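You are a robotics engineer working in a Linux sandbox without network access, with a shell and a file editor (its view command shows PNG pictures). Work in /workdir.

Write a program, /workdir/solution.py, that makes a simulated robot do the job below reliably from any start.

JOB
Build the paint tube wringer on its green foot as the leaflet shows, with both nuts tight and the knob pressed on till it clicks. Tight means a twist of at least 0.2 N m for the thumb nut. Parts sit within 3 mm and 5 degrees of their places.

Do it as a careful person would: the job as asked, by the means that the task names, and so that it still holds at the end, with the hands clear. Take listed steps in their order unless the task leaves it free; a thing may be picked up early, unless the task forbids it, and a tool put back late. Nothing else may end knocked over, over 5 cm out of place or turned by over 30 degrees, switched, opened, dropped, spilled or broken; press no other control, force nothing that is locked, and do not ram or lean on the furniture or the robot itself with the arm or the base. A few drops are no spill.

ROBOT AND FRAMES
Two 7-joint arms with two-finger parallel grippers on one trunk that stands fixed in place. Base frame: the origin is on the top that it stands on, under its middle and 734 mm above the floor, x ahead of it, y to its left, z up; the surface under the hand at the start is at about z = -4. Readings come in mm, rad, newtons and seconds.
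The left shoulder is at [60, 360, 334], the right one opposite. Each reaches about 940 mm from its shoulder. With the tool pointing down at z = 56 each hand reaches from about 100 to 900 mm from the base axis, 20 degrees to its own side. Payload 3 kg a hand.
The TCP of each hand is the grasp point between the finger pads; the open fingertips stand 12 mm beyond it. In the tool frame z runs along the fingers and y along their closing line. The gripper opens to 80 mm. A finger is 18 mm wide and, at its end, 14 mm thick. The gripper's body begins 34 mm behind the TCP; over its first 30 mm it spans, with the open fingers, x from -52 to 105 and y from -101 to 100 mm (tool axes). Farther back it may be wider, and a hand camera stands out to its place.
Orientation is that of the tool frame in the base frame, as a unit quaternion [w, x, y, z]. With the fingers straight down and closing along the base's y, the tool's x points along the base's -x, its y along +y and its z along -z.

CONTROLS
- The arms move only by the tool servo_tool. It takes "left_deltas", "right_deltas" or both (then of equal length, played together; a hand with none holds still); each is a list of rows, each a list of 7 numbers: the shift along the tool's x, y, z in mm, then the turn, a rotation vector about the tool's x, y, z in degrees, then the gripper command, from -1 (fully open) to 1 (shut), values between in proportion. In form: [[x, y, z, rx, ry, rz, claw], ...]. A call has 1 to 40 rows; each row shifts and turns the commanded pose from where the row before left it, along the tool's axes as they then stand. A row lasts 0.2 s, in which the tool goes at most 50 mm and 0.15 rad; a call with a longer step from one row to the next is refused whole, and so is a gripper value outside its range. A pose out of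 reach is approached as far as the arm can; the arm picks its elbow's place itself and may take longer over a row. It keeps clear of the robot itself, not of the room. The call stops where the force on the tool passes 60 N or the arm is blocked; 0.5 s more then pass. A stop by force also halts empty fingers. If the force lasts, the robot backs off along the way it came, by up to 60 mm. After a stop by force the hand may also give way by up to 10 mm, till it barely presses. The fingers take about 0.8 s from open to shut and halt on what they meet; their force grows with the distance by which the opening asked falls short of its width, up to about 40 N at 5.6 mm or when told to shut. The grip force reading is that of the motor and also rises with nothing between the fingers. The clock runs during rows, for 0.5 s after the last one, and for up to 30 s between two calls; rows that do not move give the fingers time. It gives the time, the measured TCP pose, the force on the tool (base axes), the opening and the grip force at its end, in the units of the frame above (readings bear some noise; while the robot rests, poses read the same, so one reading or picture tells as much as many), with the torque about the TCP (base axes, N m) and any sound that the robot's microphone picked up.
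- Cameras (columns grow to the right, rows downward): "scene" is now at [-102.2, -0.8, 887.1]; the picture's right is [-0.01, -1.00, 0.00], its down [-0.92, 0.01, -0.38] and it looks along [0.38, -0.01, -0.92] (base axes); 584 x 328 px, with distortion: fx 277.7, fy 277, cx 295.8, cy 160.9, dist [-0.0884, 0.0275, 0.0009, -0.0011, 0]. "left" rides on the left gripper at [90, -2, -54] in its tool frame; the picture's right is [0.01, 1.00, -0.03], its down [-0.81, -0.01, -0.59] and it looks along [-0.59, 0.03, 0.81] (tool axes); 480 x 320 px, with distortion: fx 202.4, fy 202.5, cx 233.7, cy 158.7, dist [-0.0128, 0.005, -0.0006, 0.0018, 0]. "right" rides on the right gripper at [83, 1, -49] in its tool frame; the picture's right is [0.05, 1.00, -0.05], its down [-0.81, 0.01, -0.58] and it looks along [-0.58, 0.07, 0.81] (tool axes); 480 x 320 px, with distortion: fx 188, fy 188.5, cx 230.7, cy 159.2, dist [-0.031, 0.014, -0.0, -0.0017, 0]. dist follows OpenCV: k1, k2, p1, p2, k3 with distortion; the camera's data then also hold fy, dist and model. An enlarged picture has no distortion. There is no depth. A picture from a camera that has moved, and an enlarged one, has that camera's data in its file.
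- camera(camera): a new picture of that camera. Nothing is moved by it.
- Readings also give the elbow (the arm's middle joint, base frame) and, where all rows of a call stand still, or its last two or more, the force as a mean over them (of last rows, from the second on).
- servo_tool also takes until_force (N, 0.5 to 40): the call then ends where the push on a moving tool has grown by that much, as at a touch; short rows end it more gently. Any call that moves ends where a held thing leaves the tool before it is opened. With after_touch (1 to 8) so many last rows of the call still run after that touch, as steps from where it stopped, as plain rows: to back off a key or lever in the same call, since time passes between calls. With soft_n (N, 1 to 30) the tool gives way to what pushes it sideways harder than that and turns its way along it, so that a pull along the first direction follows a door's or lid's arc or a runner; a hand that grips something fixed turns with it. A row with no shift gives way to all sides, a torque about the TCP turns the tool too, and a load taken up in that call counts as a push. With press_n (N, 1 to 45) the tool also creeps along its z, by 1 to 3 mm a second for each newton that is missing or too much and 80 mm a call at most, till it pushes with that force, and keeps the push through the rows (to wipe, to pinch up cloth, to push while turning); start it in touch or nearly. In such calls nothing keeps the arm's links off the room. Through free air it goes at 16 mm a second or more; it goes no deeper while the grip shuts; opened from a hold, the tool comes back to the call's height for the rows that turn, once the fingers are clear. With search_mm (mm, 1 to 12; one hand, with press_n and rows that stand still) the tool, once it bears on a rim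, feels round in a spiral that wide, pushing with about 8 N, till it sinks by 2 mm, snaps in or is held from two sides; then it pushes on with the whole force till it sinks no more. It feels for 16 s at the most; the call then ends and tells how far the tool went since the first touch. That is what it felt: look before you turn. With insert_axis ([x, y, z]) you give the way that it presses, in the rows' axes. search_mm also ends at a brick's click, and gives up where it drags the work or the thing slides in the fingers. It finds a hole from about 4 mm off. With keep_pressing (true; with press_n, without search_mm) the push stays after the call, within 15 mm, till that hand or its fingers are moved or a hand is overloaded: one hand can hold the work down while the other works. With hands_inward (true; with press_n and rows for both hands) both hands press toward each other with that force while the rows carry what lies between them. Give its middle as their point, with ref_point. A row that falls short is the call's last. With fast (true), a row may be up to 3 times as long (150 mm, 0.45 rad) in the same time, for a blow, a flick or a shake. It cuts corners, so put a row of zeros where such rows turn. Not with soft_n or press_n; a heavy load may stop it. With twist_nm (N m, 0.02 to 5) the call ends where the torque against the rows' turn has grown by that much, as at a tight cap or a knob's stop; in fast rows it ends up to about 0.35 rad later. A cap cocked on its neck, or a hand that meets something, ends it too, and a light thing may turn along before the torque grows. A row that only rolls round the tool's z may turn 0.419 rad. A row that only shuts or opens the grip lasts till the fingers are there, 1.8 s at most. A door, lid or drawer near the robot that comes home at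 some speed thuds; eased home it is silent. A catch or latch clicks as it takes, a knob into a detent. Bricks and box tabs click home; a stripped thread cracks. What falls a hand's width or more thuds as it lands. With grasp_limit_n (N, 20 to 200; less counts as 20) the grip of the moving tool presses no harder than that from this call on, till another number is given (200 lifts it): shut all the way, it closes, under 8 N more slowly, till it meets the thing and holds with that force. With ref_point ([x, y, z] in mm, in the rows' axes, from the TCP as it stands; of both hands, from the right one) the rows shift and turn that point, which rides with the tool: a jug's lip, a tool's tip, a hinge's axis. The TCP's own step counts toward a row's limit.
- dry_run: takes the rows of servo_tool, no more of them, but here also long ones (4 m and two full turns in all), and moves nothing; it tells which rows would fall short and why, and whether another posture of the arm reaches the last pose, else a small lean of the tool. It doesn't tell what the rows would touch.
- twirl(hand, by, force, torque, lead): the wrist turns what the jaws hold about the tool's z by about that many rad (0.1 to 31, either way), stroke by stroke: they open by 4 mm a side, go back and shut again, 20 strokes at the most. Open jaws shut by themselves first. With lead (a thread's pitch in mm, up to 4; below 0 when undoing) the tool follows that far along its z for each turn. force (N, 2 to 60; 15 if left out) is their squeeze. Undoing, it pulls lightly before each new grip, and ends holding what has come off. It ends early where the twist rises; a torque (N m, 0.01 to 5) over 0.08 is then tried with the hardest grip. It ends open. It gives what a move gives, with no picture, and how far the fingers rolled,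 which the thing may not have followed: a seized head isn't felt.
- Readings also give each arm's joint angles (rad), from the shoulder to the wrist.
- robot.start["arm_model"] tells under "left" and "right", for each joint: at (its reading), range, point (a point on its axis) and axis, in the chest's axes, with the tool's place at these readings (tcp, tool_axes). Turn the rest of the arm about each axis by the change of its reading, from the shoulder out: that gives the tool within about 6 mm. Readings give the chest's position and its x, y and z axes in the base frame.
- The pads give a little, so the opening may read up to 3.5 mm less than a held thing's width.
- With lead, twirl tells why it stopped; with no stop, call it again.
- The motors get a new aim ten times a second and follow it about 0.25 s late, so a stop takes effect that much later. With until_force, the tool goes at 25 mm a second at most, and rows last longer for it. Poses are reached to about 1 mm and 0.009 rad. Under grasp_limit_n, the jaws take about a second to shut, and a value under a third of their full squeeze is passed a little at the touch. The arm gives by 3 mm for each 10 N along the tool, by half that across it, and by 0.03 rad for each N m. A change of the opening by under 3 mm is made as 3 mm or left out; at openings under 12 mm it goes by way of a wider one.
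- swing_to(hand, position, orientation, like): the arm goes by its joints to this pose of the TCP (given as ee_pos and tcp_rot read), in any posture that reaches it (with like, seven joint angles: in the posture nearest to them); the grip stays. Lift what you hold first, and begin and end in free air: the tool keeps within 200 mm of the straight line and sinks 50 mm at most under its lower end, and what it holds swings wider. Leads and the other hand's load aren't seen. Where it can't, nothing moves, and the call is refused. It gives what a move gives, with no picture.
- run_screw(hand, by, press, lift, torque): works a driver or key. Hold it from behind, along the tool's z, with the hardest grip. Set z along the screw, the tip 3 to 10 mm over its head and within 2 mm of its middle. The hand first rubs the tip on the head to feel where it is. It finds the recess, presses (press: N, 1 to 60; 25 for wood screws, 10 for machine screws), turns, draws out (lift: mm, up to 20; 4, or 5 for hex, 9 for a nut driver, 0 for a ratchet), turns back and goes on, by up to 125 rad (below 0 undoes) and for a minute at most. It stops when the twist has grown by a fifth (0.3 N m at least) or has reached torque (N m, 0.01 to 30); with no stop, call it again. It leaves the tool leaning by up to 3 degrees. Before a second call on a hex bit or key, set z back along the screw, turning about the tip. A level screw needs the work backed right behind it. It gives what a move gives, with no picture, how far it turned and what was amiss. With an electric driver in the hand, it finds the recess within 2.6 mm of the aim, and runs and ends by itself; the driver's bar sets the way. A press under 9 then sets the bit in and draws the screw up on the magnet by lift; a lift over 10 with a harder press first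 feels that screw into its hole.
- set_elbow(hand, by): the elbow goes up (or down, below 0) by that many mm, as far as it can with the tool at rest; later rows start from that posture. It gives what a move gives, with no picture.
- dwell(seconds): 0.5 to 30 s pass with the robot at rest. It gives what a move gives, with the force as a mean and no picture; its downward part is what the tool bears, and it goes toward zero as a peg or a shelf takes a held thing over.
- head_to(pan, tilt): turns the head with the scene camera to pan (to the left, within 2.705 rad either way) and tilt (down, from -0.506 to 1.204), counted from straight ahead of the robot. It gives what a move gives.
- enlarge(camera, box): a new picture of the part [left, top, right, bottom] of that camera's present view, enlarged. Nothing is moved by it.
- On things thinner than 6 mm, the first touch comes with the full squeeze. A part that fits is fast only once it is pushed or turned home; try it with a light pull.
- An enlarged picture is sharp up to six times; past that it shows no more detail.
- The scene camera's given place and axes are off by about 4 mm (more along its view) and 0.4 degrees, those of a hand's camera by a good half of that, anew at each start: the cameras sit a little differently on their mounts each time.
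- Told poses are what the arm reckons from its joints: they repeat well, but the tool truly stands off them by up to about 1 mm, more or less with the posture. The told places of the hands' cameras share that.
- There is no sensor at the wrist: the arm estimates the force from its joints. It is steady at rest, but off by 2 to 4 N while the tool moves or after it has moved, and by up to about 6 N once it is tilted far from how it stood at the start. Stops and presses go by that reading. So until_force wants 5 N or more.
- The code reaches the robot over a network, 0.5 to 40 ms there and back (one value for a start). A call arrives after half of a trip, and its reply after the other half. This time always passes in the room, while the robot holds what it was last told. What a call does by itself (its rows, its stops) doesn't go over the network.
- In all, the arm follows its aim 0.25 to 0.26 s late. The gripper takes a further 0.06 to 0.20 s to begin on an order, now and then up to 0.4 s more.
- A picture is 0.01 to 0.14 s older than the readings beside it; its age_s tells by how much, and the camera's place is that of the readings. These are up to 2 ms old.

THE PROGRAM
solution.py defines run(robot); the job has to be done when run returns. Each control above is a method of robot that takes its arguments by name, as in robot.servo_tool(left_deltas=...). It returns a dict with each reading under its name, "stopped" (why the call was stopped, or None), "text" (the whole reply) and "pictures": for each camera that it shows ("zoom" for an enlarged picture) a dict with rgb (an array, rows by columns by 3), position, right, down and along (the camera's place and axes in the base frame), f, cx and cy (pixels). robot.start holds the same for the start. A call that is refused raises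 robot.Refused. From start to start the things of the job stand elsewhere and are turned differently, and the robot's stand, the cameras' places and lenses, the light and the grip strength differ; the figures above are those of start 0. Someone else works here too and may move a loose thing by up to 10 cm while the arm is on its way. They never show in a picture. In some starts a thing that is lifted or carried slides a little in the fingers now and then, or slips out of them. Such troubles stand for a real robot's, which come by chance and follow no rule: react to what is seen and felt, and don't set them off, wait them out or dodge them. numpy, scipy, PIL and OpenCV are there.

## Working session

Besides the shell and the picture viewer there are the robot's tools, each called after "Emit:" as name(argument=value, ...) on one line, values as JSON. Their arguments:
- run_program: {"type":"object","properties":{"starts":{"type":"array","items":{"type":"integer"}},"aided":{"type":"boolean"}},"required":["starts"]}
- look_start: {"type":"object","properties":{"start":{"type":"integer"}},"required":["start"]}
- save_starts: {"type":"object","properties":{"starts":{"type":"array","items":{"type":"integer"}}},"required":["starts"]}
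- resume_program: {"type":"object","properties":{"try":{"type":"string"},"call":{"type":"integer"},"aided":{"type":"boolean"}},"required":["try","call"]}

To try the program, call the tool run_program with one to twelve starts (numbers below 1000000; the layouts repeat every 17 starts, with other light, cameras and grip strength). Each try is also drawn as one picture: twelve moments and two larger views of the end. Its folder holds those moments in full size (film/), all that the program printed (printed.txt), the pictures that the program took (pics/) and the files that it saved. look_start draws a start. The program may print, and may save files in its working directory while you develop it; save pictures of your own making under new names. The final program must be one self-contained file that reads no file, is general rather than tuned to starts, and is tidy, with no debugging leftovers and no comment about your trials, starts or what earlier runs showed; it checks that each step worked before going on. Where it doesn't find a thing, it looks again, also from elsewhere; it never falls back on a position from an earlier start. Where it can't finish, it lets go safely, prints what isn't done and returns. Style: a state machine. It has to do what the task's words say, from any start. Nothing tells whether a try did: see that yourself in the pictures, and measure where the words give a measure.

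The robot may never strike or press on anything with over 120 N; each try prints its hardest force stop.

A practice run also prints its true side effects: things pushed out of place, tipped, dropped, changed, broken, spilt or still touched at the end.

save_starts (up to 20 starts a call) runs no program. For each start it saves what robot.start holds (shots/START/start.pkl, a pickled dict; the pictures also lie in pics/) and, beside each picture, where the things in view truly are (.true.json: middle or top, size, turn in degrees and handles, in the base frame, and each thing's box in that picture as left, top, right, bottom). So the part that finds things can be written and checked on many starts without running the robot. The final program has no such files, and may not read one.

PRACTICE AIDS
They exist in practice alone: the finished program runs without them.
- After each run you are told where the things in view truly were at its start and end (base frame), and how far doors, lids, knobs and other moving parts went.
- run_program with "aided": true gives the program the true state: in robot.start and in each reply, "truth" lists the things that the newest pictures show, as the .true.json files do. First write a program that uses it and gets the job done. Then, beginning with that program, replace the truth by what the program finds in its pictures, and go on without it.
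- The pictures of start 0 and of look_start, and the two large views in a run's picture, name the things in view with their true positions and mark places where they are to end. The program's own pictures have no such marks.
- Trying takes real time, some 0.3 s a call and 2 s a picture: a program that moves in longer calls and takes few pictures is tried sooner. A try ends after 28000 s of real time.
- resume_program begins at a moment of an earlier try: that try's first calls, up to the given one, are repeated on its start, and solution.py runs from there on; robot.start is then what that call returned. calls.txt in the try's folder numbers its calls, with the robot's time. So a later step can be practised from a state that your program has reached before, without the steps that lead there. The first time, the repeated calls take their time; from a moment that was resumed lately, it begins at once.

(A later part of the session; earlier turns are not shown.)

```bash
cd /workdir; cat src/h_sight.py; cat src/zz_dev.py; cat ed.py
```

```text
# ---------------------------------------------------------------------------------------- finding things

LEAST_SUPPORT, GOOD_SUPPORT = 0.48, 0.65


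def disc(pixels):
    return cv2.getStructuringElement(cv2.MORPH_ELLIPSE, (int(pixels) | 1,) * 2)


class Overview:
    """A wide view of the table, split up by colour. What is already known is left out."""

    def __init__(self, room, view):
        self.room, self.view = room, view
        self.density = view.pixels_per_mm(view.on_level(view.size / 2, room.table))
        image = cv2.GaussianBlur(view.rgb.astype(np.float32), (0, 0), 1.0)
        image += 0.03 * image.mean()
        grey = image.mean(2)
        low, high = np.percentile(grey, (50, 85))
        image /= np.median(image[(grey >= low) & (grey <= high)], axis=0)
        red, blue, light = np.log(image[..., 0] / image[..., 1]), np.log(image[..., 2] / image[..., 1]), image.max(2)
        ground = ndimage.grey_closing(cv2.medianBlur(light[::4, ::4].copy(), 5), max(int(42 * self.density), 3))
        light /= np.maximum(cv2.resize(ground, light.shape[::-1]), 0.6)
        self.masks = {"brass": (blue < -0.42) & (red > -0.1) & (red < 0.5),
                      "red": (red > 0.42) & (blue > -0.4),
                      "blue": (red < -0.2) & (blue > 0.28),
                      "green": (red < -0.2) & (np.abs(blue) < 0.22),
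                      "black": (light < 0.52) & (np.abs(red) < 0.15) & (blue - red > -0.1),
                      "any": (np.log(light) / 0.42) ** 2 + (red / 0.17) ** 2 + (blue / 0.3) ** 2 > 1}
        self.grid = np.stack(np.meshgrid(*(np.arange(1, size, 3) for size in view.size)), -1)
        self.floor = view.on_level(self.grid.reshape(-1, 2), room.table)
        self.unknown = np.ones(len(self.floor), bool)
        self.leave_out(room.blockers(view.eye))

    def leave_out(self, solids):
        self.unknown &= in_sight(self.view.eye, self.floor, self.view.behind(solids).blockers, 4.0)

    def keep_within(self, place, radius):
        self.unknown &= np.linalg.norm(self.floor[:, :2] - place[:2], axis=1) < radius

    def unknown_mask(self):
        return cv2.resize(np.uint8(self.unknown).reshape(self.grid.shape[:2]), self.view.size.tolist())

    def patches(self, colour, thinnest, smallest, largest):
        """The pixels of each patch of that colour with an area (mm²) in that range, the largest first."""
        mask = cv2.morphologyEx(self.masks[colour] & self.unknown_mask(), cv2.MORPH_CLOSE, disc(4 * self.density + 1))
        mask = cv2.morphologyEx(mask, cv2.MORPH_OPEN, disc(thinnest * self.density))
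        count, labels = cv2.connectedComponents(mask)
        found = []
        for pixels in (np.argwhere(labels == label)[:, ::-1] for label in range(1, count)):
            area = len(pixels) / self.view.pixels_per_mm(self.view.on_level(pixels.mean(0), self.room.table)) ** 2
            if smallest < area < largest:
                found.append(pixels)
        return sorted(found, key=len, reverse=True)

    def leads(self, kind):
        """Places where such a part may lie. Bare steel has no colour of its own, so its edges have to tell."""
        view, part = self.view, Thing(kind, np.eye(4), self.room.scale)
        level = self.room.table + kind.levels[0] + 12
        if kind.colour in self.masks:
            patches = self.patches(kind.colour, 4, 0.12 * part.radius ** 2 + 50, 4.5 * part.radius ** 2 + 2500)
            return [view.on_level(pixels.mean(0), level) for pixels in patches]
        step = max(1, round(1.5 * self.density))
        charts = view.nearness(step) * self.unknown_mask()[::step, ::step]
        charts -= 0.5 * charts.mean(0)
        middle = view.on_level(view.size / 2, level)
        scores = np.zeros(charts.shape[1:], np.float32)
        for pose in resting_poses(part, kind.ups[0], view, middle, level - 12):
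            points, tangents = part.shape.outline(apply(inverse(pose), view.eye))
            pixels, ahead = (view.project(apply(pose, points + k * tangents)) - view.project(middle) for k in (0, 1))
            directions = np.round(np.arctan2(*(ahead - pixels).T[::-1]) * 8 / math.pi + 4).astype(int) % 8
            total = sum(np.roll(charts[direction], (-row, -column), (0, 1))
                        for direction, (column, row) in zip(directions, np.round(pixels / step).astype(int)))
            scores = np.maximum(scores, total / len(points))
        scores *= self.unknown_mask()[::step, ::step]
        peaks = np.argwhere((scores == ndimage.maximum_filter(scores, 21)) & (scores > 0.2))
        peaks = sorted(peaks, key=lambda peak: -scores[tuple(peak)])[:3]
        return [view.on_level(step * peak[::-1], level) for peak in peaks]

    def clutter(self):
        """Low boxes round the larger patches that differ from the table."""
        for pixels in self.patches("any", 12, 900, 60000):
            (x, y), size, degrees = cv2.minAreaRect(np.float32(self.view.on_level(pixels, self.room.table + 7)[:, :2]))
            yield Solid(shift(x, y, self.room.table) @ turn(degrees * DEG * Z), (size[0] / 2, size[1] / 2, 8))


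def resting_poses(thing, up, view, place, level):
    """The thing with that side up on that level, turned every way, where the view shows the place."""
    kind = thing.kind
    tipped = turn(np.cross(up, Z) * math.pi / 2 if up[2] == 0 else X * math.pi * (up[2] < 0))
    base = shift(*view.on_level(view.project(place), level - thing.bottom(tipped)))
    repeats = sum(np.allclose(symmetry[:3, :3] @ up, up) for symmetry in kind.symmetries)
    angles = np.linspace(0, 2 * math.pi / repeats, math.ceil(1.6 * thing.radius / repeats), endpoint=False)
    return [base @ turn(angle * Z) @ tipped for angle in angles]


def match(thing, view, seed_groups, reach, doubt):
    """The support and the pose of the best match of the thing, starting from the best seeds of each group."""
    poses = [fit(thing.shape, seed, [view], doubt)[0]
             for seeds in seed_groups for seed in slide(thing.shape, seeds, view, reach, count=3)]
    return max(((support(thing.shape, pose, [view]), pose) for pose in poses), key=lambda pair: pair[0])


def recognise(thing, view, place, reach, levels):
    """The support and the pose of the thing, lying on whichever of its faces fits best, near the place."""
    found = []
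    for up in thing.kind.ups:
        groups = [resting_poses(thing, up, view, place, level) for level in levels]
        score, pose = match(thing, view, groups, reach, doubts((4, 4, 3), (1, 1, 4)))
        found.append((score - 0.04 * bool(found), pose))
    return max(found, key=lambda pair: pair[0])


def relocate(room, thing, look):
    """Measures a loose thing near where it was seen; gives the view, or None if it isn't there."""
    view = look(thing.corners(), 16)
    view = view.behind(room.blockers(view.eye, thing))
    seeds = [nudged(thing.pose, rotation=angle * DEG * Z) for angle in range(-12, 13, 4)]
    score, pose = match(thing, view, [seeds], 14, doubts(5, (2, 2, 4)))
    if score < GOOD_SUPPORT:
        levels = room.table + np.array(thing.kind.levels)
        score, pose = max((score, pose), recognise(thing, view, thing.place, 20, levels), key=lambda pair: pair[0])
    note('part', Thing(thing.kind, pose, thing.scale), [view], old=thing.pose)  # DEV
    if score < LEAST_SUPPORT:
        return None
    thing.pose, thing.support = thing.turned_like(pose, thing.pose), score
    return view


def scan(room, look, overview):
    """Adds the parts that the overview shows to the room. `look` takes the enlarged views."""
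    kinds = list(dict.fromkeys(seat.kind for seat in room.open_seats()))
    for colour in ("green", "blue", "red", "brass", "black", "steel"):
        alike = [kind for kind in kinds if kind.colour == colour]
        if not alike or (colour == "steel" and alike[0] not in room.missing()):
            continue
        for place in overview.leads(alike[0]):
            guesses = [Thing(kind, shift(*place), room.scale) for kind in alike]
            radius = max(guess.radius for guess in guesses)
            view = look(place, 1.3 * radius + 10)
            view = view.behind(room.blockers(view.eye), place, 2 * radius)
            for guess in guesses:
                levels = room.table + np.array(guess.kind.levels[:1 if view.eye[2] > 500 else None])
                guess.support, guess.pose = recognise(guess, view, place, 6 + 0.4 * radius, levels)
            best = max(guesses, key=lambda guess: guess.support)
            note('scan_'+colour, best, [view], [guess.support for guess in guesses])  # DEV
            if best.support > LEAST_SUPPORT and all(gaps(best.place, thing.solids()) > 3 for thing in room.things):
                room.things.append(best)
                overview.leave_out(best.solids())
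    for kind in kinds:
        for thing in sorted(room.loose(kind), key=lambda thing: -thing.support)[room.needs(kind):]:
            if thing.support < GOOD_SUPPORT:
                room.things.remove(thing)


def find_foot(room, look, overview):
    """The foot, if the overview shows it."""
    for pixels in overview.patches("green", 6, 2500, 40000)[:4]:
        place = overview.view.on_level(pixels.mean(0), room.table + 12)
        view = look(place + 40 * Z, 125)
        view = view.behind(room.blockers(view.eye))
        found = []
        for scale in (0.92, 0.96, 1.0, 1.04, 1.08):
            foot = Thing(FOOT, shift(*place), scale)
            seeds = resting_poses(foot, Z, view, place, room.table)
            for seed in slide(foot.shape, [seed for seed in seeds if seed[0, 0] > 0], view, 55, count=2, grain=1.2):
                pose, growth = fit(foot.shape, seed, [view], doubts((5, 5, 0), (0, 0, 3), 0.03), 5.0)
                found.append((support(foot.shape.scaled(growth), pose, [view]), pose, scale * growth))
        score, pose, scale = max(found, key=lambda entry: entry[0])
        note('foot', Thing(FOOT, pose, scale), [view], [score, scale])  # DEV
        if score > LEAST_SUPPORT:
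            return Thing(FOOT, pose, scale)
    return None


def find_leaflet(room, look):
    """The solids of the leaflet that stands behind the foot; none if it isn't seen."""
    guess = shift(room.foot.place[0] + 190, room.foot.place[1], room.table)
    view = look(apply(guess, [(-110, -350, 0), (-110, 350, 0), (260, 0, 290)]))
    view = view.behind(room.blockers(view.eye))
    seeds = [guess @ turn(angle * DEG * Z) @ turn(-60 * DEG * Y) for angle in range(-18, 19, 3)]
    found = []
    for shape in (LEAFLET.scaled(scale) for scale in np.arange(0.88, 1.13, 0.04)):
        for seed in slide(shape, seeds, view, 160, count=2, grain=3.0):
            pose, growth = fit(shape, seed, [view], doubts((15, 15, 3), (0.5, 0.5, 3), 0.03), 12.0)
            found.append((support(shape.scaled(growth), pose, [view], 3.0), shape.scaled(growth), pose))
    score, shape, pose = max(found, key=lambda entry: entry[0])
    print('   leaflet', round(score, 2), ps(pose), shape.solids[0].half)  # DEV
    return [Solid(solid.pose, solid.half, berth=5) for solid in shape.at(pose) if score > LEAST_SUPPORT]


import sys,time,pickle,os; sys.path.insert(0,'/workdir')
np.set_printoptions(precision=2,suppress=True,linewidth=200)
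ps=lambda P:'%s %s'%(P[:3,3].round(1),Rotation.from_matrix(P[:3,:3]).as_rotvec(degrees=True).round(1))
COUNT=[0,0]
OUT=['.',True]
def note(tag,thing,views,extra=None,old=None):
    COUNT[0]+=1; pose=thing.pose
    if old is not None: old=thing.turned_like(old,pose)
    if OUT[1]: print('   %03d %s %s'%(COUNT[0],tag,thing.kind.name),ps(pose) if old is None else 'd %s %s'%((pose[:3,3]-old[:3,3]).round(1),(turn_between(old,pose)/DEG).round(1)),'sup',*['%.2f/%d'%(support(thing.shape,pose,[v]),len(v.trace(thing.shape,pose)[0])) for v in views],'' if extra is None else np.round(extra,3),flush=True)
    if OUT[0]=='.': pickle.dump(dict(tag=tag,kind=[k for k,v in globals().items() if v is thing.kind][0],pose=pose,scale=thing.scale,old=old,extra=extra,views=[dict(png=cv2.imencode('.png',v.rgb)[1],f=v.f,cx=v.centre[0],cy=v.centre[1],pose=v.pose,blockers=[(isinstance(b,Ball),b.pose,b.half,b.is_round) for b in v.blockers]) for v in views]),open('n%03d.pkl'%COUNT[0],'wb'))
    for i,v in enumerate(views):
        im=np.uint8(np.clip(v.rgb[...,::-1]*max(1,110/v.rgb.mean()),0,255)).copy()
        for u in v.trace(thing.shape,pose)[1]: cv2.circle(im,tuple(np.round(u*8).astype(int).tolist()),4,(0,255,0),-1,cv2.LINE_AA,3)
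        cv2.imwrite(OUT[0]+'/d%03d_%s%d.jpg'%(COUNT[0],tag,i),im)
class Proxy:
    def __init__(s,r): s.__dict__['r']=r
    def __getattr__(s,n):
        a=getattr(s.r,n)
        if n in('start','Refused'): return a
        def f(**k):
            COUNT[1]+=1
            try: r=a(**k)
            except s.r.Refused as e: print('   REFUSED',n,e); raise
            s.__dict__['last']=r
            if r.get('stopped'): print('   STOP',n,r['stopped'])
            for l in r['text'].split('\n'):
                if 'sound' in l or 'heard' in l: print('   ',l)
            return r
        return f
def save(job,state):
    class P(pickle.Pickler):
        def persistent_id(s,o):
            if isinstance(o,Proxy): return 'robot'
            if isinstance(o,Seat): return 'SEATS[%d]'%SEATS.index(o)
            if isinstance(o,Kind): return [k for k,v in globals().items() if v is o][0]
            if getattr(o,'__qualname__','').startswith('Planner.'): return o.__qualname__
            if isinstance(o,type) and globals().get(o.__name__) is o: return o.__name__
    P(open('job%04d.pkl'%COUNT[1],'wb')).dump((job,state.__name__))
def restore(path,robot):
    class U(pickle.Unpickler):
        def persistent_load(s,k): return robot if k=='robot' else eval(k)
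    job,name=U(open(path,'rb')).load(); return job,getattr(job,name)
def trace(job,state):
    n=state.__name__
    print('[%d %.0fs] %s'%(COUNT[1],time.time()-T0,n),*([job.seat.name if job.seat else 'ASIDE '+job.thing.kind.name,job.thing.place.round(),job.hand.name,'cost %.1f lean %.0f'%(job.plan.cost,lean_of(job.plan.reach.pose)/DEG)] if n=='approach' else []),flush=True)
    if n in('choose','align','tighten','survey','recover','check'):
        v=job.__dict__.get('views'); job.views=[]; save(job,state); job.views=v
T0=time.time()
def run(robot):
    rb=Proxy(robot)
    if 'RESUME' in globals():
        job,state=restore(RESUME,rb); COUNT[1]=int(RESUME[-8:-4])
    else: job=Job(rb); state=job.prepare
    try: job.run(state)
    except Exception:
        import traceback; traceback.print_exc(file=sys.stdout); LOG.append('CRASH '+traceback.format_exc()[-500:])
    open('log.txt','w').write(''.join(BUF)); _print('%.0fs %d calls;'%(time.time()-T0,COUNT[1]),' | '.join('%s x%d'%(g[0],len(g)) if len(g)>1 else g[0] for g in (list(g) for _,g in itertools.groupby(LOG,lambda l:l.split('] ')[-1])))[-900:])
import builtins,io
_print=builtins.print; BUF=[]; LOG=[]
def print(*a,**k):
    if __name__=='devsol': return _print(*a,**k)
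    f=io.StringIO(); _print(*a,file=f); t=f.getvalue(); BUF.append(t); open('log.txt','a').write(t)
    if t.startswith(('Hitch','Not done','The wr')) or 'ASIDE' in t: LOG.append('[%d] '%COUNT[1]+t.strip().replace('Hitch: ',''))
def edit(p,*pairs):
    p='/workdir/src/'+p; s=open(p).read()
    for a,b in pairs:
        if isinstance(a,tuple):
            i=s.index(a[0]); j=s.index(a[1],i); s=s[:i]+b+s[j:]
        else:
            assert s.count(a)==1,(s.count(a),a); s=s.replace(a,b)
    open(p,'w').write(s)
```

```bash
cd /workdir; cat src/i_plan.py
```

```text
# ---------------------------------------------------------------------------------------- planning

JAW_PLAY = 10.0     # by this the open jaws are wider than the part
PAD_MIDDLE = 2.85   # beyond the TCP
HOVER = 22.0        # a part is lined up this far from the posts or the shaft
LEANS = np.array([0, -15, 15, -21, -26, -31, 30, 38, 44, 49, 54]) * DEG
GRIPPER_BALLS = np.vstack([balls((0, -75, -68), (0, 75, -68), 42, 4), [(92, 0, -65, 30)]])
JOINT_LEVERS = np.array([450, 450, 300, 400, 200, 220, 100])


@dataclass
class Reach:
    """A way to a pose of the tool: by the joints to `start`, in `posture`, and straight on from there."""
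    pose: np.ndarray
    start: np.ndarray
    posture: np.ndarray
    cost: float

    @property
    def way_out(self):
        return self.start[:3, 3] - self.pose[:3, 3]


@dataclass
class Grasp:
    """A way to take a thing: its pose in the tool frame before and after the jaws shut, and their openings."""
    before: np.ndarray
    after: np.ndarray
    opening: float
    width: float
    cost: float


@dataclass
class Plan:
    hand: Hand
    thing: Thing
    grasp: Grasp
    reach: Reach
    cost: float


def lean_of(tool):
    return math.acos(np.clip(-tool[2, 2], -1, 1))


def grasps(thing):
    """The ways to take the thing as it lies. A thin one may be taken askew, for the jaws turn it straight."""
    kind, axes, half = thing.kind, thing.pose[:3, :3].T, thing.half
    upright = 2 if kind.is_round else int(np.abs(axes[:, 2]).argmax())
    up = axes[upright] * np.sign(axes[upright, 2])
    if not kind.is_round:
        closings = [(float(half[k] < 20), axes[k], half[k]) for k in range(3) if k != upright and half[k] < 33]
    elif up[2] > 0.7:
        closings = [(0.0, math.cos(a) * axes[0] + math.sin(a) * axes[1], half[0]) for a in np.arange(6) * 30 * DEG]
    else:
        level = unit(np.cross(axes[2], Z))
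        upright, up = 0, np.cross(level, axes[2])
        closings = [(4 * abs(a), math.cos(a) * level + math.sin(a) * up, half[0]) for a in (0, -15 * DEG, 15 * DEG)]
    middle = apply(thing.pose, (0, 0, kind.grip_z * thing.scale))
    top = half[upright] - (middle - thing.place) @ up
    for (cost, closing, across), sign, lean in itertools.product(closings, (1, -1), LEANS):
        ahead = unit(np.cross(up, sign * closing))
        tip = 1.8 + 8.8 * (math.cos(lean) + 0.8 * abs(math.sin(lean))) + (across + 19) * abs(closing @ up)
        square = frame(np.transpose([ahead, sign * closing, np.cross(ahead, sign * closing)]),
                       middle + up * max(0.0, top - kind.grip_depth, top - 2 * half[upright] + tip))
        leeway = min(0.45 * (half @ np.abs(axes @ ahead) if not kind.is_round else half[2 - upright]), 9)
        skews = np.array([0, 20, -20, 40, -40]) * DEG if across < 8 else [0]
        for aside, skew in itertools.product((0, leeway, -leeway), skews):
            before, after = (inverse(square @ shift(x=aside) @ turn(angle * Z) @ turn(lean * Y) @ shift(z=-PAD_MIDDLE))
                             @ thing.pose for angle in (skew, 0))
            yield Grasp(before, after, (2 * across + 18 * abs(math.sin(skew)) + JAW_PLAY) / math.cos(skew), 2 * across,
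                        cost + 2.5 * abs(lean) + 12 * abs(aside) / half.max() / 4 + 6 * abs(skew))


class Planner:
    """Finds postures and paths for one hand and the thing that it deals with, while the other hand is parked."""

    def __init__(self, room, hand, thing=None, least_gap=0.3):
        self.room, self.hand, self.arm, self.thing, self.least_gap = room, hand, hand.arm, thing, least_gap
        self.solids = room.solids(thing) + room.other(hand).solids(room.other(hand).parked)

    def tool_gap(self, poses, opening):
        """The gripper's least gap at these poses. Its fingers may come close to the table, its body may not."""
        fingers, body = self.hand.skin(round(opening), 6)
        points = np.array([apply(pose, np.vstack([fingers, body])) for pose in poses])
        heights = points[..., 2] - self.room.table
        over_table = -1.0 if heights.min() < -1 else 0.4 * heights[:, len(fingers):].min()
        return over_table if over_table < 0 else min(over_table, gaps(points, self.solids, far=25).min())

    def arm_gaps(self, postures):
        """For each posture, the least gap of the arm to the scene and of the gripper to its own arm."""
        links = self.arm.balls(postures)
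        outer, inner = links[:, 7:], links[:, :13]
        body = moved_balls(self.arm.tool(postures), GRIPPER_BALLS)
        apart = np.linalg.norm(body[:, :, None, :3] - inner[:, None, :, :3], axis=3)
        return np.minimum.reduce([gaps(outer[..., :3], self.solids, outer[..., 3]),
                                  (outer[..., 2] - outer[..., 3]).min(1) - self.room.table - 10,
                                  (apart - body[:, :, None, 3] - inner[:, None, :, 3]).min((1, 2)),
                                  *(200 * np.abs(postures - barred).max(1) - 40 for barred in self.hand.barred)])

    def posture(self, pose, like=None, pull=0.02):
        """The best free posture for the pose and its cost, or None and infinity."""
        postures = self.arm.postures(pose)
        if not len(postures):
            return None, math.inf
        like = self.hand.posture if like is None else like
        across = max(0.0, -self.hand.side * pose[1, 3] / 250)
        costs = self.arm.strain(postures) + pull * ((postures - like) ** 2).sum(1) + across ** 2
        best = np.argsort(costs)[:24]
        room = self.arm_gaps(postures[best])
        costs = np.where(room > 8, costs[best] + (40 - room) / 20, math.inf)
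        return (postures[best[costs.argmin()]], costs.min()) if costs.min() < math.inf else (None, math.inf)

    def reach(self, pose, way, least, opening):
        """How to come to the pose straight from at least that far along `way`, or None."""
        gap = self.tool_gap([pose], opening)
        posture, cost = self.posture(pose) if gap >= self.least_gap else (None, math.inf)
        if posture is None:
            return None
        length = next((least + more for more in range(0, 121, 15)
                       if self.tool_gap([nudged(pose, (least + more) * way)], opening) > 20 - more / 8), None)
        if length is None:
            return None
        gap = min(gap, self.tool_gap([nudged(pose, step * way) for step in np.arange(8, length, 10)], opening))
        start = nudged(pose, length * way)
        first, _ = self.posture(start, posture, 3.0)
        if gap < self.least_gap or first is None or np.abs(first - posture).max() > 0.9:
            return None
        return Reach(pose, start, first, cost + max(0, 10 - gap) ** 2 / 20)

    def picking(self, grasp):
        """How to come to that grasp and lift the thing, or None."""
        thing = self.thing
        pose = thing.pose @ inverse(grasp.before)
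        for way in (-pose[:3, 2], Z) if lean_of(pose) > 8 * DEG else (Z,):
            reach = self.reach(pose, way, 65, grasp.opening)
            if not reach:
                continue
            steps = np.vstack([0 * Z, np.linspace(5 * Z, reach.way_out, 14)])
            lifted = gaps(thing.skin(thing.pose, 5) + steps[:, None], self.solids)
            if lifted.min() > min(lifted[0] - 0.7, self.least_gap):
                beside = [solid for solid in self.room.clutter if solid.gap(thing.place * (1, 1, 0)) > 0]
                gap = gaps(apply(pose, np.vstack(self.hand.skin(round(grasp.opening), 6))), beside, far=6)
                reach.cost += (6 - max(gap, 0)) / 3
                return reach
        return None

    def mounting(self, grip, width, seat):
        """The best way to bring the thing, held with that grip, to the seat, or None."""
        way, scale, best = self.room.way(seat), self.room.scale, None
        poses = [self.room.goal(seat) @ symmetry @ inverse(grip) for symmetry in seat.kind.symmetries]
        for pose in sorted(poses, key=lean_of):
            if lean_of(pose) > 100 * DEG or (best and best.cost < 2.5 * lean_of(pose)):
                break
            for short in np.arange(0, seat.may_slide * scale + 1, 3):
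                end = nudged(pose, short * way)
                if short + 3 > seat.may_slide * scale or self.tool_gap([end], width + JAW_PLAY) > 3:
                    reach = self.reach(end, way, seat.travel * scale + HOVER - short, width + JAW_PLAY)
                    if reach:
                        reach.cost += 2.5 * lean_of(pose) + short / 40
                        best = reach if not best or reach.cost < best.cost else best
                        break
        return best

    def setting_down(self, grip, width, spots):
        """The best way to put the thing on one of the spots, as near to its usual side up as can be, or None."""
        thing = self.thing
        for rank, up in enumerate(thing.kind.ups):
            rising = min(((grip @ symmetry)[:3, :3] @ up for symmetry in thing.kind.symmetries), key=lambda v: v[2])
            lean, hinge = math.acos(np.clip(-rising[2], -1, 1)), unit(np.cross(Z, rising))
            lies_flat = thing.half @ np.abs(up) == thing.half.min()
            for tilt in np.array([0, 14, 35][:2 + lies_flat]) * DEG:
                leaning = turn(math.pi * X) @ turn(max(lean - tilt, 0) * hinge)
                leaning = nudged(leaning, (self.room.table - thing.bottom(leaning @ grip)) * Z)
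                for x, y in spots if lean - tilt < 60 * DEG else ():
                    poses = [nudged(leaning, (x, y, 0), yaw * DEG * Z) for yaw in range(0, 360, 45)]
                    found = [reach for reach in (self.reach(pose, Z, 65, width + JAW_PLAY) for pose in poses) if reach]
                    if found:
                        best = min(found, key=lambda reach: reach.cost)
                        best.cost += 8 * rank + 3 * tilt
                        return best
        return None

    def lookouts(self, target, away, slants=(36, 20)):
        """Reaches that point the camera at the target from that far and that many degrees off the vertical."""
        found = []
        for slant, yaw in itertools.product(slants, range(0, 360, 30)):
            camera = shift(*target) @ turn(yaw * DEG * Z) @ turn((slant - 180) * DEG * X) @ shift(z=-away)
            pose = camera @ inverse(self.hand.mount)
            posture, cost = self.posture(pose, pull=0.1)
            if (posture is not None and self.tool_gap([pose], self.hand.width) > 20
                    and in_sight(camera[:3, 3], target[None], self.room.stand + self.room.leaflet, 20)[0]):
                found.append(Reach(pose, pose, posture, cost + slants.index(slant)))
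        return sorted(found, key=lambda reach: reach.cost)

    def route(self, goal, grip=None):
        """Postures to swing through to reach the goal posture, or None. `grip` is the held thing's pose."""
        skin = np.vstack([*self.hand.skin(round(self.hand.width), 14),
                          *([] if grip is None else [self.thing.skin(grip, 8)])])

        def clearances(postures):
            tools = self.arm.tool(postures)
            points = np.einsum("nij,kj->nki", tools[:, :3, :3], skin) + tools[:, None, :3, 3]
            return np.minimum.reduce([gaps(points, self.solids), points[..., 2].min(1) - self.room.table - 30,
                                      self.arm_gaps(postures) + 10]), tools[:, :3, 3]

        ends = np.array([self.hand.posture, goal])
        end_gaps, end_places = clearances(ends)

        def is_free(a, b):
            postures = np.linspace(a, b, 3 + math.ceil(np.abs(b - a) @ JOINT_LEVERS / 25))
            for some in (postures[2::5], postures):
                found, places = clearances(some)
                gone = np.linalg.norm(places[:, None] - end_places, axis=2)
                if (found < np.minimum((end_gaps - 6 + 0.08 * gone).min(1), 24)).any():
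                    return False
            return True

        nodes, checked = list(ends), {}
        for batch in self.waypoints(ends):
            nodes += batch
            while True:
                lengths = np.linalg.norm(np.array(nodes)[:, None] - nodes, axis=2) + 0.3
                for pair in (pair for pair, free in checked.items() if not free):
                    lengths[pair] = lengths[pair[::-1]] = 0
                total, before = dijkstra(lengths, indices=1, return_predecessors=True)
                if np.isinf(total[0]):
                    break
                path = [0]
                while path[-1] != 1:
                    path.append(before[path[-1]])
                for pair in zip(path, path[1:]):
                    if pair not in checked:
                        checked[pair] = is_free(nodes[pair[0]], nodes[pair[1]])
                    if not checked[pair]:
                        break
                else:
                    return [stop for a, b in zip(path, path[1:]) for stop in self.stages(nodes[a], nodes[b])]
        return None

    def waypoints(self, ends):
        """Batches of postures ever higher over the way between two postures, and then beside its ends."""
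        def moved(postures, steps):
            found = [self.posture(nudged(pose, step), like, 1.0)[0]
                     for like, pose, step in zip(postures, self.arm.tool(postures), steps)]
            return [posture for posture in found if posture is not None]

        yield []
        between = np.linspace(*ends, 5)
        heights = self.arm.tool(between)[:, 2, 3] - self.room.table
        for height in (110, 180, 260, 360, 480):
            yield moved(between, np.outer(height - heights, Z))
        for far in (50, 120):
            steps = [far * np.array([math.cos(a), math.sin(a), 0.5]) for a in np.arange(8) * 45 * DEG]
            yield [posture for step in steps for posture in moved(ends, [step, step])]
        yield [np.array([swivel, *PARKED[1:]]) for swivel in (-0.7, 0.0, 0.7)]

    def stages(self, a, b):
        """Splits a swing so that the tool goes nearly straight in each stage."""
        first, middle, last = self.arm.tool(np.linspace(a, b, 3))[:, :3, 3]
        bulge = middle - (first + last) / 2
        if np.linalg.norm(bulge) < 80 and bulge[2] > -30 and np.abs(b - a).max() < 2.5:
            return [b]
        return self.stages(a, (a + b) / 2) + self.stages((a + b) / 2, b)


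def free_spots(room, thing, eye):
    """A few places near the foot where the table is seen to be bare, the best for the thing first."""
    grid = room.grid(330, 30)
    grid = grid[in_sight(eye, grid, room.blockers(eye), 10)]
    tall = gaps(grid[:, None] + 10 * Z, room.stand + room.leaflet + room.foot.solids(), far=110)
    any_gap = gaps(grid[:, None] + 10 * Z, room.solids() + room.clutter, far=thing.radius + 45) - thing.radius
    costs = np.linalg.norm(grid - thing.place, axis=1) / 12 - tall - 2 * any_gap
    spots = []
    for k in np.argsort(costs):
        if any_gap[k] > 15 and all(np.linalg.norm(grid[k, :2] - spot) > 100 for spot in spots):
            spots.append(grid[k, :2])
    return spots[:3]


def best_plan(room, things, onward, enough=0.0):
    """The best way to pick one of the things so that `onward(planner, grip, width)` finds a way on, or None."""
    options = []
    for thing, hand in itertools.product(things, room.hands):
        planner = Planner(room, hand, thing, least_gap=1.5)
        for grasp in grasps(thing):
            pose = thing.pose @ inverse(grasp.before)
            failures = sum(1 + 4 * (angle_between(pose, failed) < 25 * DEG)
                           for by, failed in thing.failed_grasps if by is hand)
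            options.append((grasp.cost + hand.handicap + failures, grasp, planner))
    best, onward_costs = None, {}
    for cost, grasp, planner in sorted(options, key=lambda option: option[0]):
        if best and best.cost < max(enough, cost + min(onward_costs.values()) + 0.5):
            break
        turned = grasp.after[:3, 2] if planner.thing.kind.is_round else grasp.after[:3, :3].ravel()
        key = (planner.hand, *np.round(10 * turned), *grasp.after[:3, 3].round())
        reach = None if onward_costs.get(key) == math.inf else planner.picking(grasp)
        if reach:
            if key not in onward_costs:
                way_on = onward(planner, grasp.after, grasp.width)
                onward_costs[key] = way_on.cost if way_on else math.inf
            total = cost + reach.cost + onward_costs[key]
            if total < (best.cost if best else math.inf):
                best = Plan(planner.hand, planner.thing, grasp, reach, total)
    return best
```

```bash
cd /workdir; sed -n 1,270p src/k_job.py
```

```text
# ---------------------------------------------------------------------------------------- the job

PARTS_WITHIN = 570.0    # of the foot
NUT_TORQUE = 0.35       # N m
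MOST_HITCHES = 10       # for one part
DITHER = (0.0, 0.0, 1.3, -1.3, 2.5, -2.5)


class Hitch(Exception):
    """A step did not work out."""


class Job:
    """The state machine. Each state is a method that returns the next one; a hitch leads to `recover`."""

    def __init__(self, robot):
        self.robot = robot
        self.room = Room([Hand(robot, name) for name in HANDS])
        self.head = None
        self.hand = self.room.hands[0]
        self.plan = self.thing = None
        self.seat = None            # where the thing is to go; None while it is only being put aside
        self.onward = None          # plans the way there
        self.reach = None           # the straight approach at hand
        self.target = None          # the thing's pose at the end of it
        self.grip = None            # the thing's pose in the tool frame, while it is held
        self.way_back = None        # where the tool is in the open again, while it is close to things
        self.last_seen = None       # where a missing thing was
        self.failed = None          # the state in which the latest hitch came
        self.hitches = self.misses = self.shifts = 0

    def run(self, state):
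        while state:
            trace(self, state)  # DEV
            try:
                state = state()
            except (Hitch, self.robot.Refused) as hitch:
                print(f"Hitch: {hitch}.")
                self.hitches += 1
                self.failed = self.failed if state == self.recover else state
                state = self.recover if self.hitches <= MOST_HITCHES else self.give_up

    # ---- states that find the kit

    def prepare(self):
        self.robot.head_to(pan=0.0, tilt=1.0)
        self.head = Camera(self.robot, "scene", self.robot.camera(camera="scene")["pictures"]["scene"])
        for hand in self.room.hands:
            hand.move(nudged(hand.aim, max(400 - hand.pose[2, 3], 0) * Z), 200)
            self.park(hand)
            hand.rest()
            hand.handicap = 0.0 if hand.calibrate() else 6.0
            print('   handicap', hand.handicap, ps(hand.camera.error))  # DEV
        return self.seek_foot

    def seek_foot(self):
        room = self.room
        for swivel in (PARKED[0], -1.6):
            for hand in room.hands:
                hand.parked = np.array([swivel, *PARKED[1:]])
                self.park(hand)
            room.foot = find_foot(room, self.head.look, Overview(room, self.head.look()))
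            if room.foot:
                break
        else:
            raise Hitch("the green foot is not to be seen")
        for hand in room.hands:
            in_the_way = hand.side * room.foot.place[1] > 190
            hand.parked = np.array([-1.6, *PARKED[1:]]) if in_the_way else PARKED
            self.park(hand)
        room.leaflet = find_leaflet(room, self.head.look)
        return self.measure_foot

    def measure_foot(self):
        """Measures the foot from several sides. How far it seems to sink as the hand rises tells the kit's scale."""
        room, foot = self.room, self.room.foot
        eyes, poses = [], []
        for hand, reach in self.lookouts(foot.place + 40 * Z, 220):
            side = unit((reach.pose @ hand.mount)[:2, 3] - foot.place[:2])
            if len(eyes) < 6 and all(side @ unit(eye[:2] - foot.place[:2]) < 0.3 for eye in eyes):
                if self.visit(hand, reach):
                    low = hand.look(foot.corners(), 12)
                    hand.move(nudged(hand.aim, 100 * Z), 150)
                    views = [low, hand.look(foot.corners(), 12)]
                    seeds = [nudged(foot.pose, up * Z, a * DEG * Z) for up in (-8, -4, 0, 4, 8) for a in (-2, 0, 2)]
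                    found = [match(foot, view, [seeds], 20, doubts(8, 1.5)) for view in views]
                    for view, (_, pose) in zip(views, found): note('foot', Thing(FOOT, pose, foot.scale), [view], old=foot.pose)  # DEV
                    if all(score > LEAST_SUPPORT for score, _ in found):
                        eyes += [view.eye for view in views]
                        poses += [pose for _, pose in found]
        if not eyes:
            raise Hitch("the foot could not be measured")
        eyes, rays = np.array(eyes), np.array(poses)[:, :3, 3] - eyes
        risen, sunk = eyes[1::2] - eyes[::2], rays[::2] - rays[1::2]
        growth = np.sum(risen * sunk) / np.sum(sunk * sunk)
        yaw = np.mean([turn_between(foot.pose, pose)[2] for pose in poses])
        print('   scales', (1000 * foot.scale * np.sum(risen * sunk, 1) / np.sum(sunk * sunk, 1)), *(eyes + growth * rays)[::2])  # DEV
        room.scale = foot.scale * growth
        room.foot = Thing(FOOT, nudged(foot.pose, (eyes + growth * rays)[::2].mean(0) - foot.place, yaw * Z), room.scale)
        room.table = room.foot.bottom(room.foot.pose)
        return self.true_up_head

    def true_up_head(self):
        """Finds the head camera's error from where it sees the foot."""
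        head, foot = self.head, self.room.foot
        self.park_both()
        view = head.look(foot.corners(), 25)
        view = view.behind(self.room.blockers(view.eye, foot))
        score, pose = match(foot, view, [[foot.pose]], 20, doubts((5, 5, 0), 0))
        note('head', Thing(FOOT, pose, foot.scale), [view], self.room.table, foot.pose)  # DEV
        if score > LEAST_SUPPORT:
            head.error = inverse(head.told) @ foot.pose @ inverse(pose) @ head.told @ head.error
        return self.survey

    def survey(self):
        """Looks for the parts from the head."""
        room = self.room
        self.park_both()
        room.clutter = []
        for ahead, left in itertools.product((130, -130), (260, -260)):
            middle = room.foot.place + (ahead, left, 0)
            overview = Overview(room, self.head.look([middle - (150, 340, 0), middle + (150, 340, 0)]))
            overview.keep_within(room.foot.place, PARTS_WITHIN)
            scan(room, self.head.look, overview)
            room.clutter += overview.clutter()
        return self.search if room.missing() else self.choose

    def search(self):
        """Looks for the missing parts with the hands, first where the head can't see."""
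        room, eye = self.room, self.head.told[:3, 3]
        grid = room.grid(PARTS_WITHIN, 40)
        grid = grid[gaps(grid[:, None] + 15 * Z, room.stand + room.leaflet) > -10]
        odds = np.where(in_sight(eye, grid, room.blockers(eye), 15), 0.1, 1.0)
        odds /= 1 + (np.linalg.norm(grid - room.foot.place, axis=1) / 450) ** 8
        if self.last_seen is not None:
            odds += 9 * (np.linalg.norm(grid[:, :2] - self.last_seen[:2], axis=1) < 150)
        while room.missing() and odds.any():
            near = np.linalg.norm(grid[:, None] - grid, axis=2) < 150
            best = np.argmax(near @ odds * (odds > 0))
            if any(self.visit(hand, reach) for hand, reach in self.lookouts(grid[best], 300, (20, 36))[:3]):
                view = self.scan_around(grid[best], 280)
                odds[view.behind(room.blockers(view.eye)).shows(grid, 20) & near[best]] = 0
            odds[np.linalg.norm(grid - grid[best], axis=1) < 60] = 0
        if room.open_seats()[0].kind in room.missing() and not room.loose(room.open_seats()[0].kind):
            self.hitches += 3
            raise Hitch(f"no {room.open_seats()[0].kind.name} is to be found")
        return self.choose

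    # ---- states that fetch a part

    def choose(self):
        """Plans the next part's way to its seat, or else by way of a free spot on the table."""
        room = self.room
        if not room.open_seats():
            return self.finish
        seat = room.open_seats()[0]
        things = room.loose(seat.kind)
        if not things:
            return self.survey
        for thing in room.loose():
            if not thing.may_wait and distance(thing.pose, room.foot.pose) < 200:
                thing.may_wait = True
                later, its_seat = room.at_turn_of(thing)
                if self.plan_aside([thing], best_plan(later, [thing], self.mounting(its_seat), enough=8)):
                    return self.approach
        plan = best_plan(room, things, self.mounting(seat))
        neighbours = [other for other in room.loose() if other not in things
                      and any(distance(other.pose, thing.pose) < 110 for thing in things)]
        if self.plan_aside(things, plan) or (not plan and self.plan_aside(neighbours, None)):
            return self.approach
        if not plan:
            raise Hitch(f"no hand can get at the {seat.kind.name}")
        self.adopt(plan, seat, self.mounting(seat))
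        return self.approach

    def approach(self):
        hand, plan = self.hand, self.plan
        self.thing.failed_grasps.append((hand, plan.reach.pose))
        self.park(self.room.other(hand))
        self.go_to(plan.reach)
        hand.set_jaws(plan.grasp.opening)
        return self.inspect

    def inspect(self):
        """Measures the thing and its neighbours from close by, as any of them may have been moved."""
        room, hand, thing = self.room, self.hand, self.thing
        self.views = []
        for other in room.loose():
            if other is thing or distance(other.pose, thing.pose) < 110 + other.radius and self.sees(other):
                view = relocate(room, other, hand.look)
                if not view:
                    self.lose(other)
                elif other is thing:
                    self.views.append(view)
        self.scan_around(thing.place, 170)
        if thing not in room.things:
            raise Hitch(f"the {thing.kind.name} is not where it was")
        reach = Planner(room, hand, thing).picking(self.plan.grasp)
        if not reach or distance(reach.start, hand.pose) > 40 or angle_between(reach.start, hand.pose) > 20 * DEG:
            thing.failed_grasps.pop()
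            raise Hitch(f"the {thing.kind.name} needs another grasp")
        self.reach, self.way_back = reach, hand.aim
        return self.grasp

    def grasp(self):
        room, hand, thing, grasp = self.room, self.hand, self.thing, self.plan.grasp
        self.move(nudged(self.reach.pose, 24 * unit(self.reach.way_out)), 70)
        view = hand.look(thing.corners(), 6)
        self.views.append(view.behind(room.blockers(view.eye, thing)))
        old = thing.pose  # DEV
        thing.pose, _ = fit(thing.shape, thing.pose, self.views, doubts(3, (1, 1, 3)))
        note('near', thing, self.views[-1:], old=old)  # DEV
        if support(thing.shape, thing.pose, self.views[-1:], 0.5) < 0.3:
            raise Hitch(f"the {thing.kind.name} has moved")
        self.move(thing.pose @ inverse(grasp.before), 25, until_force=10)
        hand.set_jaws(0)
        if not self.jaws_hold():
            hand.set_jaws(grasp.opening)
            raise Hitch(f"the jaws missed the {thing.kind.name}")
        self.grip = inverse(hand.pose) @ hand.aim @ grasp.after
        self.way_back = nudged(hand.aim, self.reach.way_out)
        self.move(nudged(hand.aim, 5 * Z), 25)
        self.back_out()
        return self.carry

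    def carry(self):
        self.measure_grip()
        self.reach = self.onward(Planner(self.room, self.hand, self.thing), self.grip, self.plan.grasp.width)
        if not self.reach:
            self.seat, self.onward = None, self.setting_down(self.thing)
            raise Hitch(f"the {self.thing.kind.name} sits badly in the fingers")
        self.target = self.reach.pose @ self.grip
        self.go_to(self.reach)
        return self.align if self.seat else self.set_down

    def set_down(self):
        hand, thing = self.hand, self.thing
        self.measure_grip()
        self.way_back = hand.aim
        height = thing.bottom(thing.pose) - self.room.table
        self.move(nudged(hand.aim, (18 - height) * Z), 70)
        hand.move(nudged(hand.aim, -18.5 * Z), 15, until_force=6)
        self.release()
        self.back_out()
        self.shifts += 1
        thing.failed_grasps = []
        if not relocate(self.room, thing, hand.look):
            self.lose(thing)
        return self.choose

    # ---- states that fit a part

    def align(self):
        """Lines the thing up with its seat, both seen by the same camera from the same place."""
        room, hand, seat = self.room, self.hand, self.seat
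        hand.rest()
        self.measure_grip()
        dither = DITHER[self.misses % len(DITHER)] * unit(np.cross(hand.pose[:3, 1], room.way(seat)))
        self.target = self.thing.turned_like(self.foot_error() @ nudged(self.target, dither), self.thing.pose)
        end = self.target @ inverse(self.grip)
        if Planner(room, hand, self.thing).tool_gap([end], hand.width) < -2:
            raise Hitch(f"the {self.thing.kind.name} has slid in the fingers")
        self.way_back = nudged(end, self.reach.way_out)
        self.move(nudged(end, self.reach.way_out - (HOVER - 5) * room.way(seat)), 40)
        return {NUT: self.start_nut, KNOB: self.press_knob}.get(seat.kind, self.lower)

    def lower(self):
        for _ in range(3):
```

```bash
cd /workdir; sed -n 270,520p src/k_job.py
```

```text
        for _ in range(3):
            self.advance(-0.7, 15, 12)
            if self.short_of_target() < 3:
                break
            self.hand.feel_in(-Z, 8)
            print('   felt', self.short_of_target(), self.hand.force)  # DEV
        self.measure_grip()
        print('   lowered', ps(inverse(self.target) @ self.thing.pose), self.hand.force)  # DEV
        if not self.thing.is_near(self.target, 4, 6):
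            self.misses += 1
            raise Hitch(f"the {self.seat.name} caught on its way down")
        self.release()
        return self.check

    def start_nut(self):
        """Lowers the nut over its stud as far as the thread."""
        self.advance(2, 8, 6)
        if self.short_of_target() > 9:
            self.hand.feel_in(-Z, 5)
            print('   felt', self.short_of_target(), self.hand.force)  # DEV
        self.measure_grip()
        if self.short_of_target() > 9:
            self.misses += 1
            raise Hitch(f"the {self.seat.name} did not go over its stud")
        self.release()
        return self.tighten

    def tighten(self):
        room, hand, nut = self.room, self.hand, self.thing
        self.back_out()
        planner = Planner(room, hand, nut)
        upright = frame(np.transpose([np.cross(hand.pose[:3, 1], -Z), hand.pose[:3, 1] * (1, 1, 0), -Z]),
                        (*self.target[:2, 3], max(nut.place[2] - 1.5, self.target[2, 3]) + 8))
        poses = (nudged(upright, rotation=angle * DEG * Z) for angle in (0, 45, -45, 90, -90, 135, -135, 180))
        reach = next(filter(None, (planner.reach(pose, Z, 35, hand.width) for pose in poses)), None)
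        if not reach:
            raise Hitch(f"the hand can't stand upright over the {self.seat.name}")
        self.go_to(reach)
        self.way_back = reach.start
        self.move(reach.pose, 25, until_force=10)
        for _ in range(5):
            reply = hand.read(self.robot.twirl(hand=hand.name, by=31, lead=1.0, force=15, torque=NUT_TORQUE))
            print('   twirl', hand.pose[:3, 3] - self.target[:3, 3], [l for l in reply['text'].split('\n') if 'roll' in l])  # DEV
            hand.aim, self.way_back = hand.pose, nudged(hand.pose, 45 * Z)
            if reply["stopped"]:
                break
        return self.check

    def press_knob(self):
        hand = self.hand
        self.advance(8, 8, 8)
        hand.feel_in(-self.room.way(self.seat), 10)
        print('   felt', self.short_of_target(), hand.force, hand.heard)  # DEV
        for speed in (8, 16):
            if not hand.heard and self.short_of_target() < 12:
                hand.move(hand.pose)
                self.advance(-16, speed, 40)
        if not hand.heard:
            self.misses += 1
            raise Hitch("the knob did not click home")
        hand.move(hand.pose)
        self.release()
        return self.check

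    def check(self):
        """Sees that the thing sits in its place."""
        room, thing = self.room, self.thing
        self.back_out()
        thing.pose = room.goal(self.seat)
        goal, way = self.foot_error() @ thing.pose, room.way(self.seat)
        view = self.hand.look(thing.corners(), 20)
        view = view.behind(room.blockers(view.eye, thing))
        thing.pose, _ = fit(thing.shape, goal, [view], doubts((1, 1, 3), 1))
        note('check', thing, [view], old=goal)  # DEV
        thing.pose, thing.seat = room.goal(self.seat), self.seat
        self.hitches = self.misses = self.shifts = 0
        self.hand.barred = []
        return self.choose

    # ---- states that end the job or deal with a hitch

    def recover(self):
        self.back_out()
        self.hand.rest()
        if self.failed == self.measure_foot:
            return self.seek_foot
        if self.failed in (self.prepare, self.seek_foot, self.true_up_head, self.tighten, self.check):
            return self.failed
        if self.grip is None:
            return self.choose
        if self.jaws_hold():
            return self.carry
        self.grip = None
        self.lose(self.thing)
        return self.survey

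    def finish(self):
        self.park_both()
        print("The wringer is built.")

    def give_up(self):
        print("Not done:", ", ".join(seat.name for seat in self.room.open_seats()))

    # ---- planning steps

    def mounting(self, seat):
        return functools.partial(Planner.mounting, seat=seat)

    def setting_down(self, thing):
        return functools.partial(Planner.setting_down, spots=free_spots(self.room, thing, self.head.told[:3, 3]))

    def plan_aside(self, things, direct):
        """Adopts a plan to put one of the things on a free spot, if that is clearly easier than the direct plan."""
        if direct and direct.cost < 8 or self.shifts >= 6:
            return False
        for thing in things:
            onward = self.setting_down(thing)
            plan = best_plan(self.room, [thing], onward)
            if plan and (not direct or plan.cost + 6 < direct.cost):
                self.adopt(plan, None, onward)
                return True
        return False

    def adopt(self, plan, seat, onward):
        self.plan, self.hand, self.thing, self.seat, self.onward = plan, plan.hand, plan.thing, seat, onward

    def lookouts(self, *where):
        found = [(hand, reach) for hand in self.room.hands for reach in Planner(self.room, hand).lookouts(*where)]
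        return sorted(found, key=lambda pair: pair[0].handicap + pair[1].cost)

    # ---- seeing steps

    def sees(self, thing):
        camera = self.hand.camera
        eye = camera.told[:3, 3]
        return all(map(camera.covers, thing.corners())) and in_sight(
            eye, thing.corners(), self.room.blockers(eye, thing) + self.hand.in_view()).mean() > 0.7

    def scan_around(self, place, radius):
        overview = Overview(self.room, self.hand.look())
        overview.leave_out(self.hand.in_view())
        overview.keep_within(place, radius)
        scan(self.room, self.hand.look, overview)
        return overview.view

    def lose(self, thing):
        self.room.things.remove(thing)
        self.last_seen = thing.place

    def jaws_hold(self):
        return -3.5 < self.hand.width - self.plan.grasp.width < 2.5

    def measure_grip(self):
        """Sees how the thing sits in the fingers."""
        hand, thing = self.hand, self.thing
        thing.pose = hand.pose @ self.grip
        if not self.jaws_hold():
            raise Hitch(f"the {thing.kind.name} slipped out of the fingers")
        view = hand.look(thing.corners(), 8)
        view = view.behind(self.room.blockers(view.eye, thing))
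        doubt = doubts((1.5, 0.5, 1.5), (1, 4, 1), axes=hand.pose)
        poses = [fit(thing.shape, thing.pose, [view], doubt)[0]]
        old = thing.pose  # DEV
        thing.pose = max(poses, key=lambda pose: support(thing.shape, pose, [view]))
        note('held', thing, [view], hand.width - self.plan.grasp.width, old)  # DEV
        self.grip = inverse(hand.pose) @ thing.pose

    def foot_error(self):
        """The shift and turn by which this hand, from where it is, sees the seat's mouth off its known place."""
        room, foot = self.room, self.room.foot
        mouth = nudged(room.goal(self.seat), self.seat.travel * room.scale * room.way(self.seat))
        views = [self.hand.look(foot.corners(), 5), self.hand.look([room.goal(self.seat)[:3, 3], mouth[:3, 3]], 35)]
        views = [view.behind(room.blockers(view.eye, foot)) for view in views]
        seen, _ = fit(foot.shape, foot.pose, views, doubts(1.0, 0.2), 2.0)
        note('foot', Thing(FOOT, seen, foot.scale), views, old=foot.pose)  # DEV
        if support(foot.shape, seen, views) < LEAST_SUPPORT:
            return np.eye(4)
        step = apply(seen @ inverse(foot.pose), mouth[:3, 3]) - mouth[:3, 3]
        return nudged(mouth, step, turn_between(foot.pose, seen) * Z) @ inverse(mouth)

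    def short_of_target(self):
        return ((self.hand.pose @ self.grip)[:3, 3] - self.target[:3, 3]) @ self.room.way(self.seat)

    # ---- moving steps

    def move(self, pose, speed, **options):
        if not self.hand.move(pose, speed, **options):
            raise Hitch("the hand was stopped on its way")

    def advance(self, short, speed, force):
        """Moves the held thing till it is that far short of its target, or meets that force."""
        step = (short - self.short_of_target()) * self.room.way(self.seat)
        self.hand.move(nudged(self.hand.aim, step), speed, until_force=force)
        print('   advanced', round(self.short_of_target(), 1), self.hand.force)  # DEV

    def release(self):
        self.thing.pose, self.grip = self.hand.pose @ self.grip, None
        self.hand.set_jaws(self.plan.grasp.width + JAW_PLAY)
        self.way_back = nudged(self.hand.aim, self.reach.way_out)

    def back_out(self):
        pose, self.way_back = self.way_back, None
        if pose is not None and not self.hand.move(pose, 70):
            self.move(pose, 40)

    def go_to(self, reach):
        hand = self.hand
        if distance(hand.pose, reach.start) < 15 and angle_between(hand.pose, reach.start) < 10 * DEG:
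            self.move(reach.start, 70)
        else:
            self.travel(hand, reach.posture, reach.start)

    def visit(self, hand, reach):
        """Takes the empty hand to a lookout; tells whether it came there."""
        self.park(self.room.other(hand))
        self.hand = hand
        try:
            self.go_to(reach)
        except Hitch:
            return False
        hand.set_jaws(WIDE_OPEN)
        return True

    def park(self, hand):
        if np.abs(hand.posture - hand.parked).max() > 0.2:
            self.travel(hand, hand.parked)

    def park_both(self):
        self.park(self.hand)
        self.park(self.room.other(self.hand))

    def travel(self, hand, posture, pose=None):
        grip = self.grip if hand is self.hand else None
        route = Planner(self.room, hand, None if grip is None else self.thing).route(posture, grip)
        if route is None:
            hand.barred += [] if pose is None else [posture]
            raise Hitch("there is no free way for the arm")
        for stop in route:
            if not hand.swing(stop, pose if stop is route[-1] else None):
                hand.barred += [] if pose is None and stop is route[-1] else [stop]
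                raise Hitch("the arm did not go the planned way")
            if grip is not None:
                self.thing.pose = hand.pose @ grip
                if not self.jaws_hold():
                    raise Hitch(f"the {self.thing.kind.name} slipped out of the fingers")


def run(robot):
    job = Job(robot)
    job.run(job.prepare)
```

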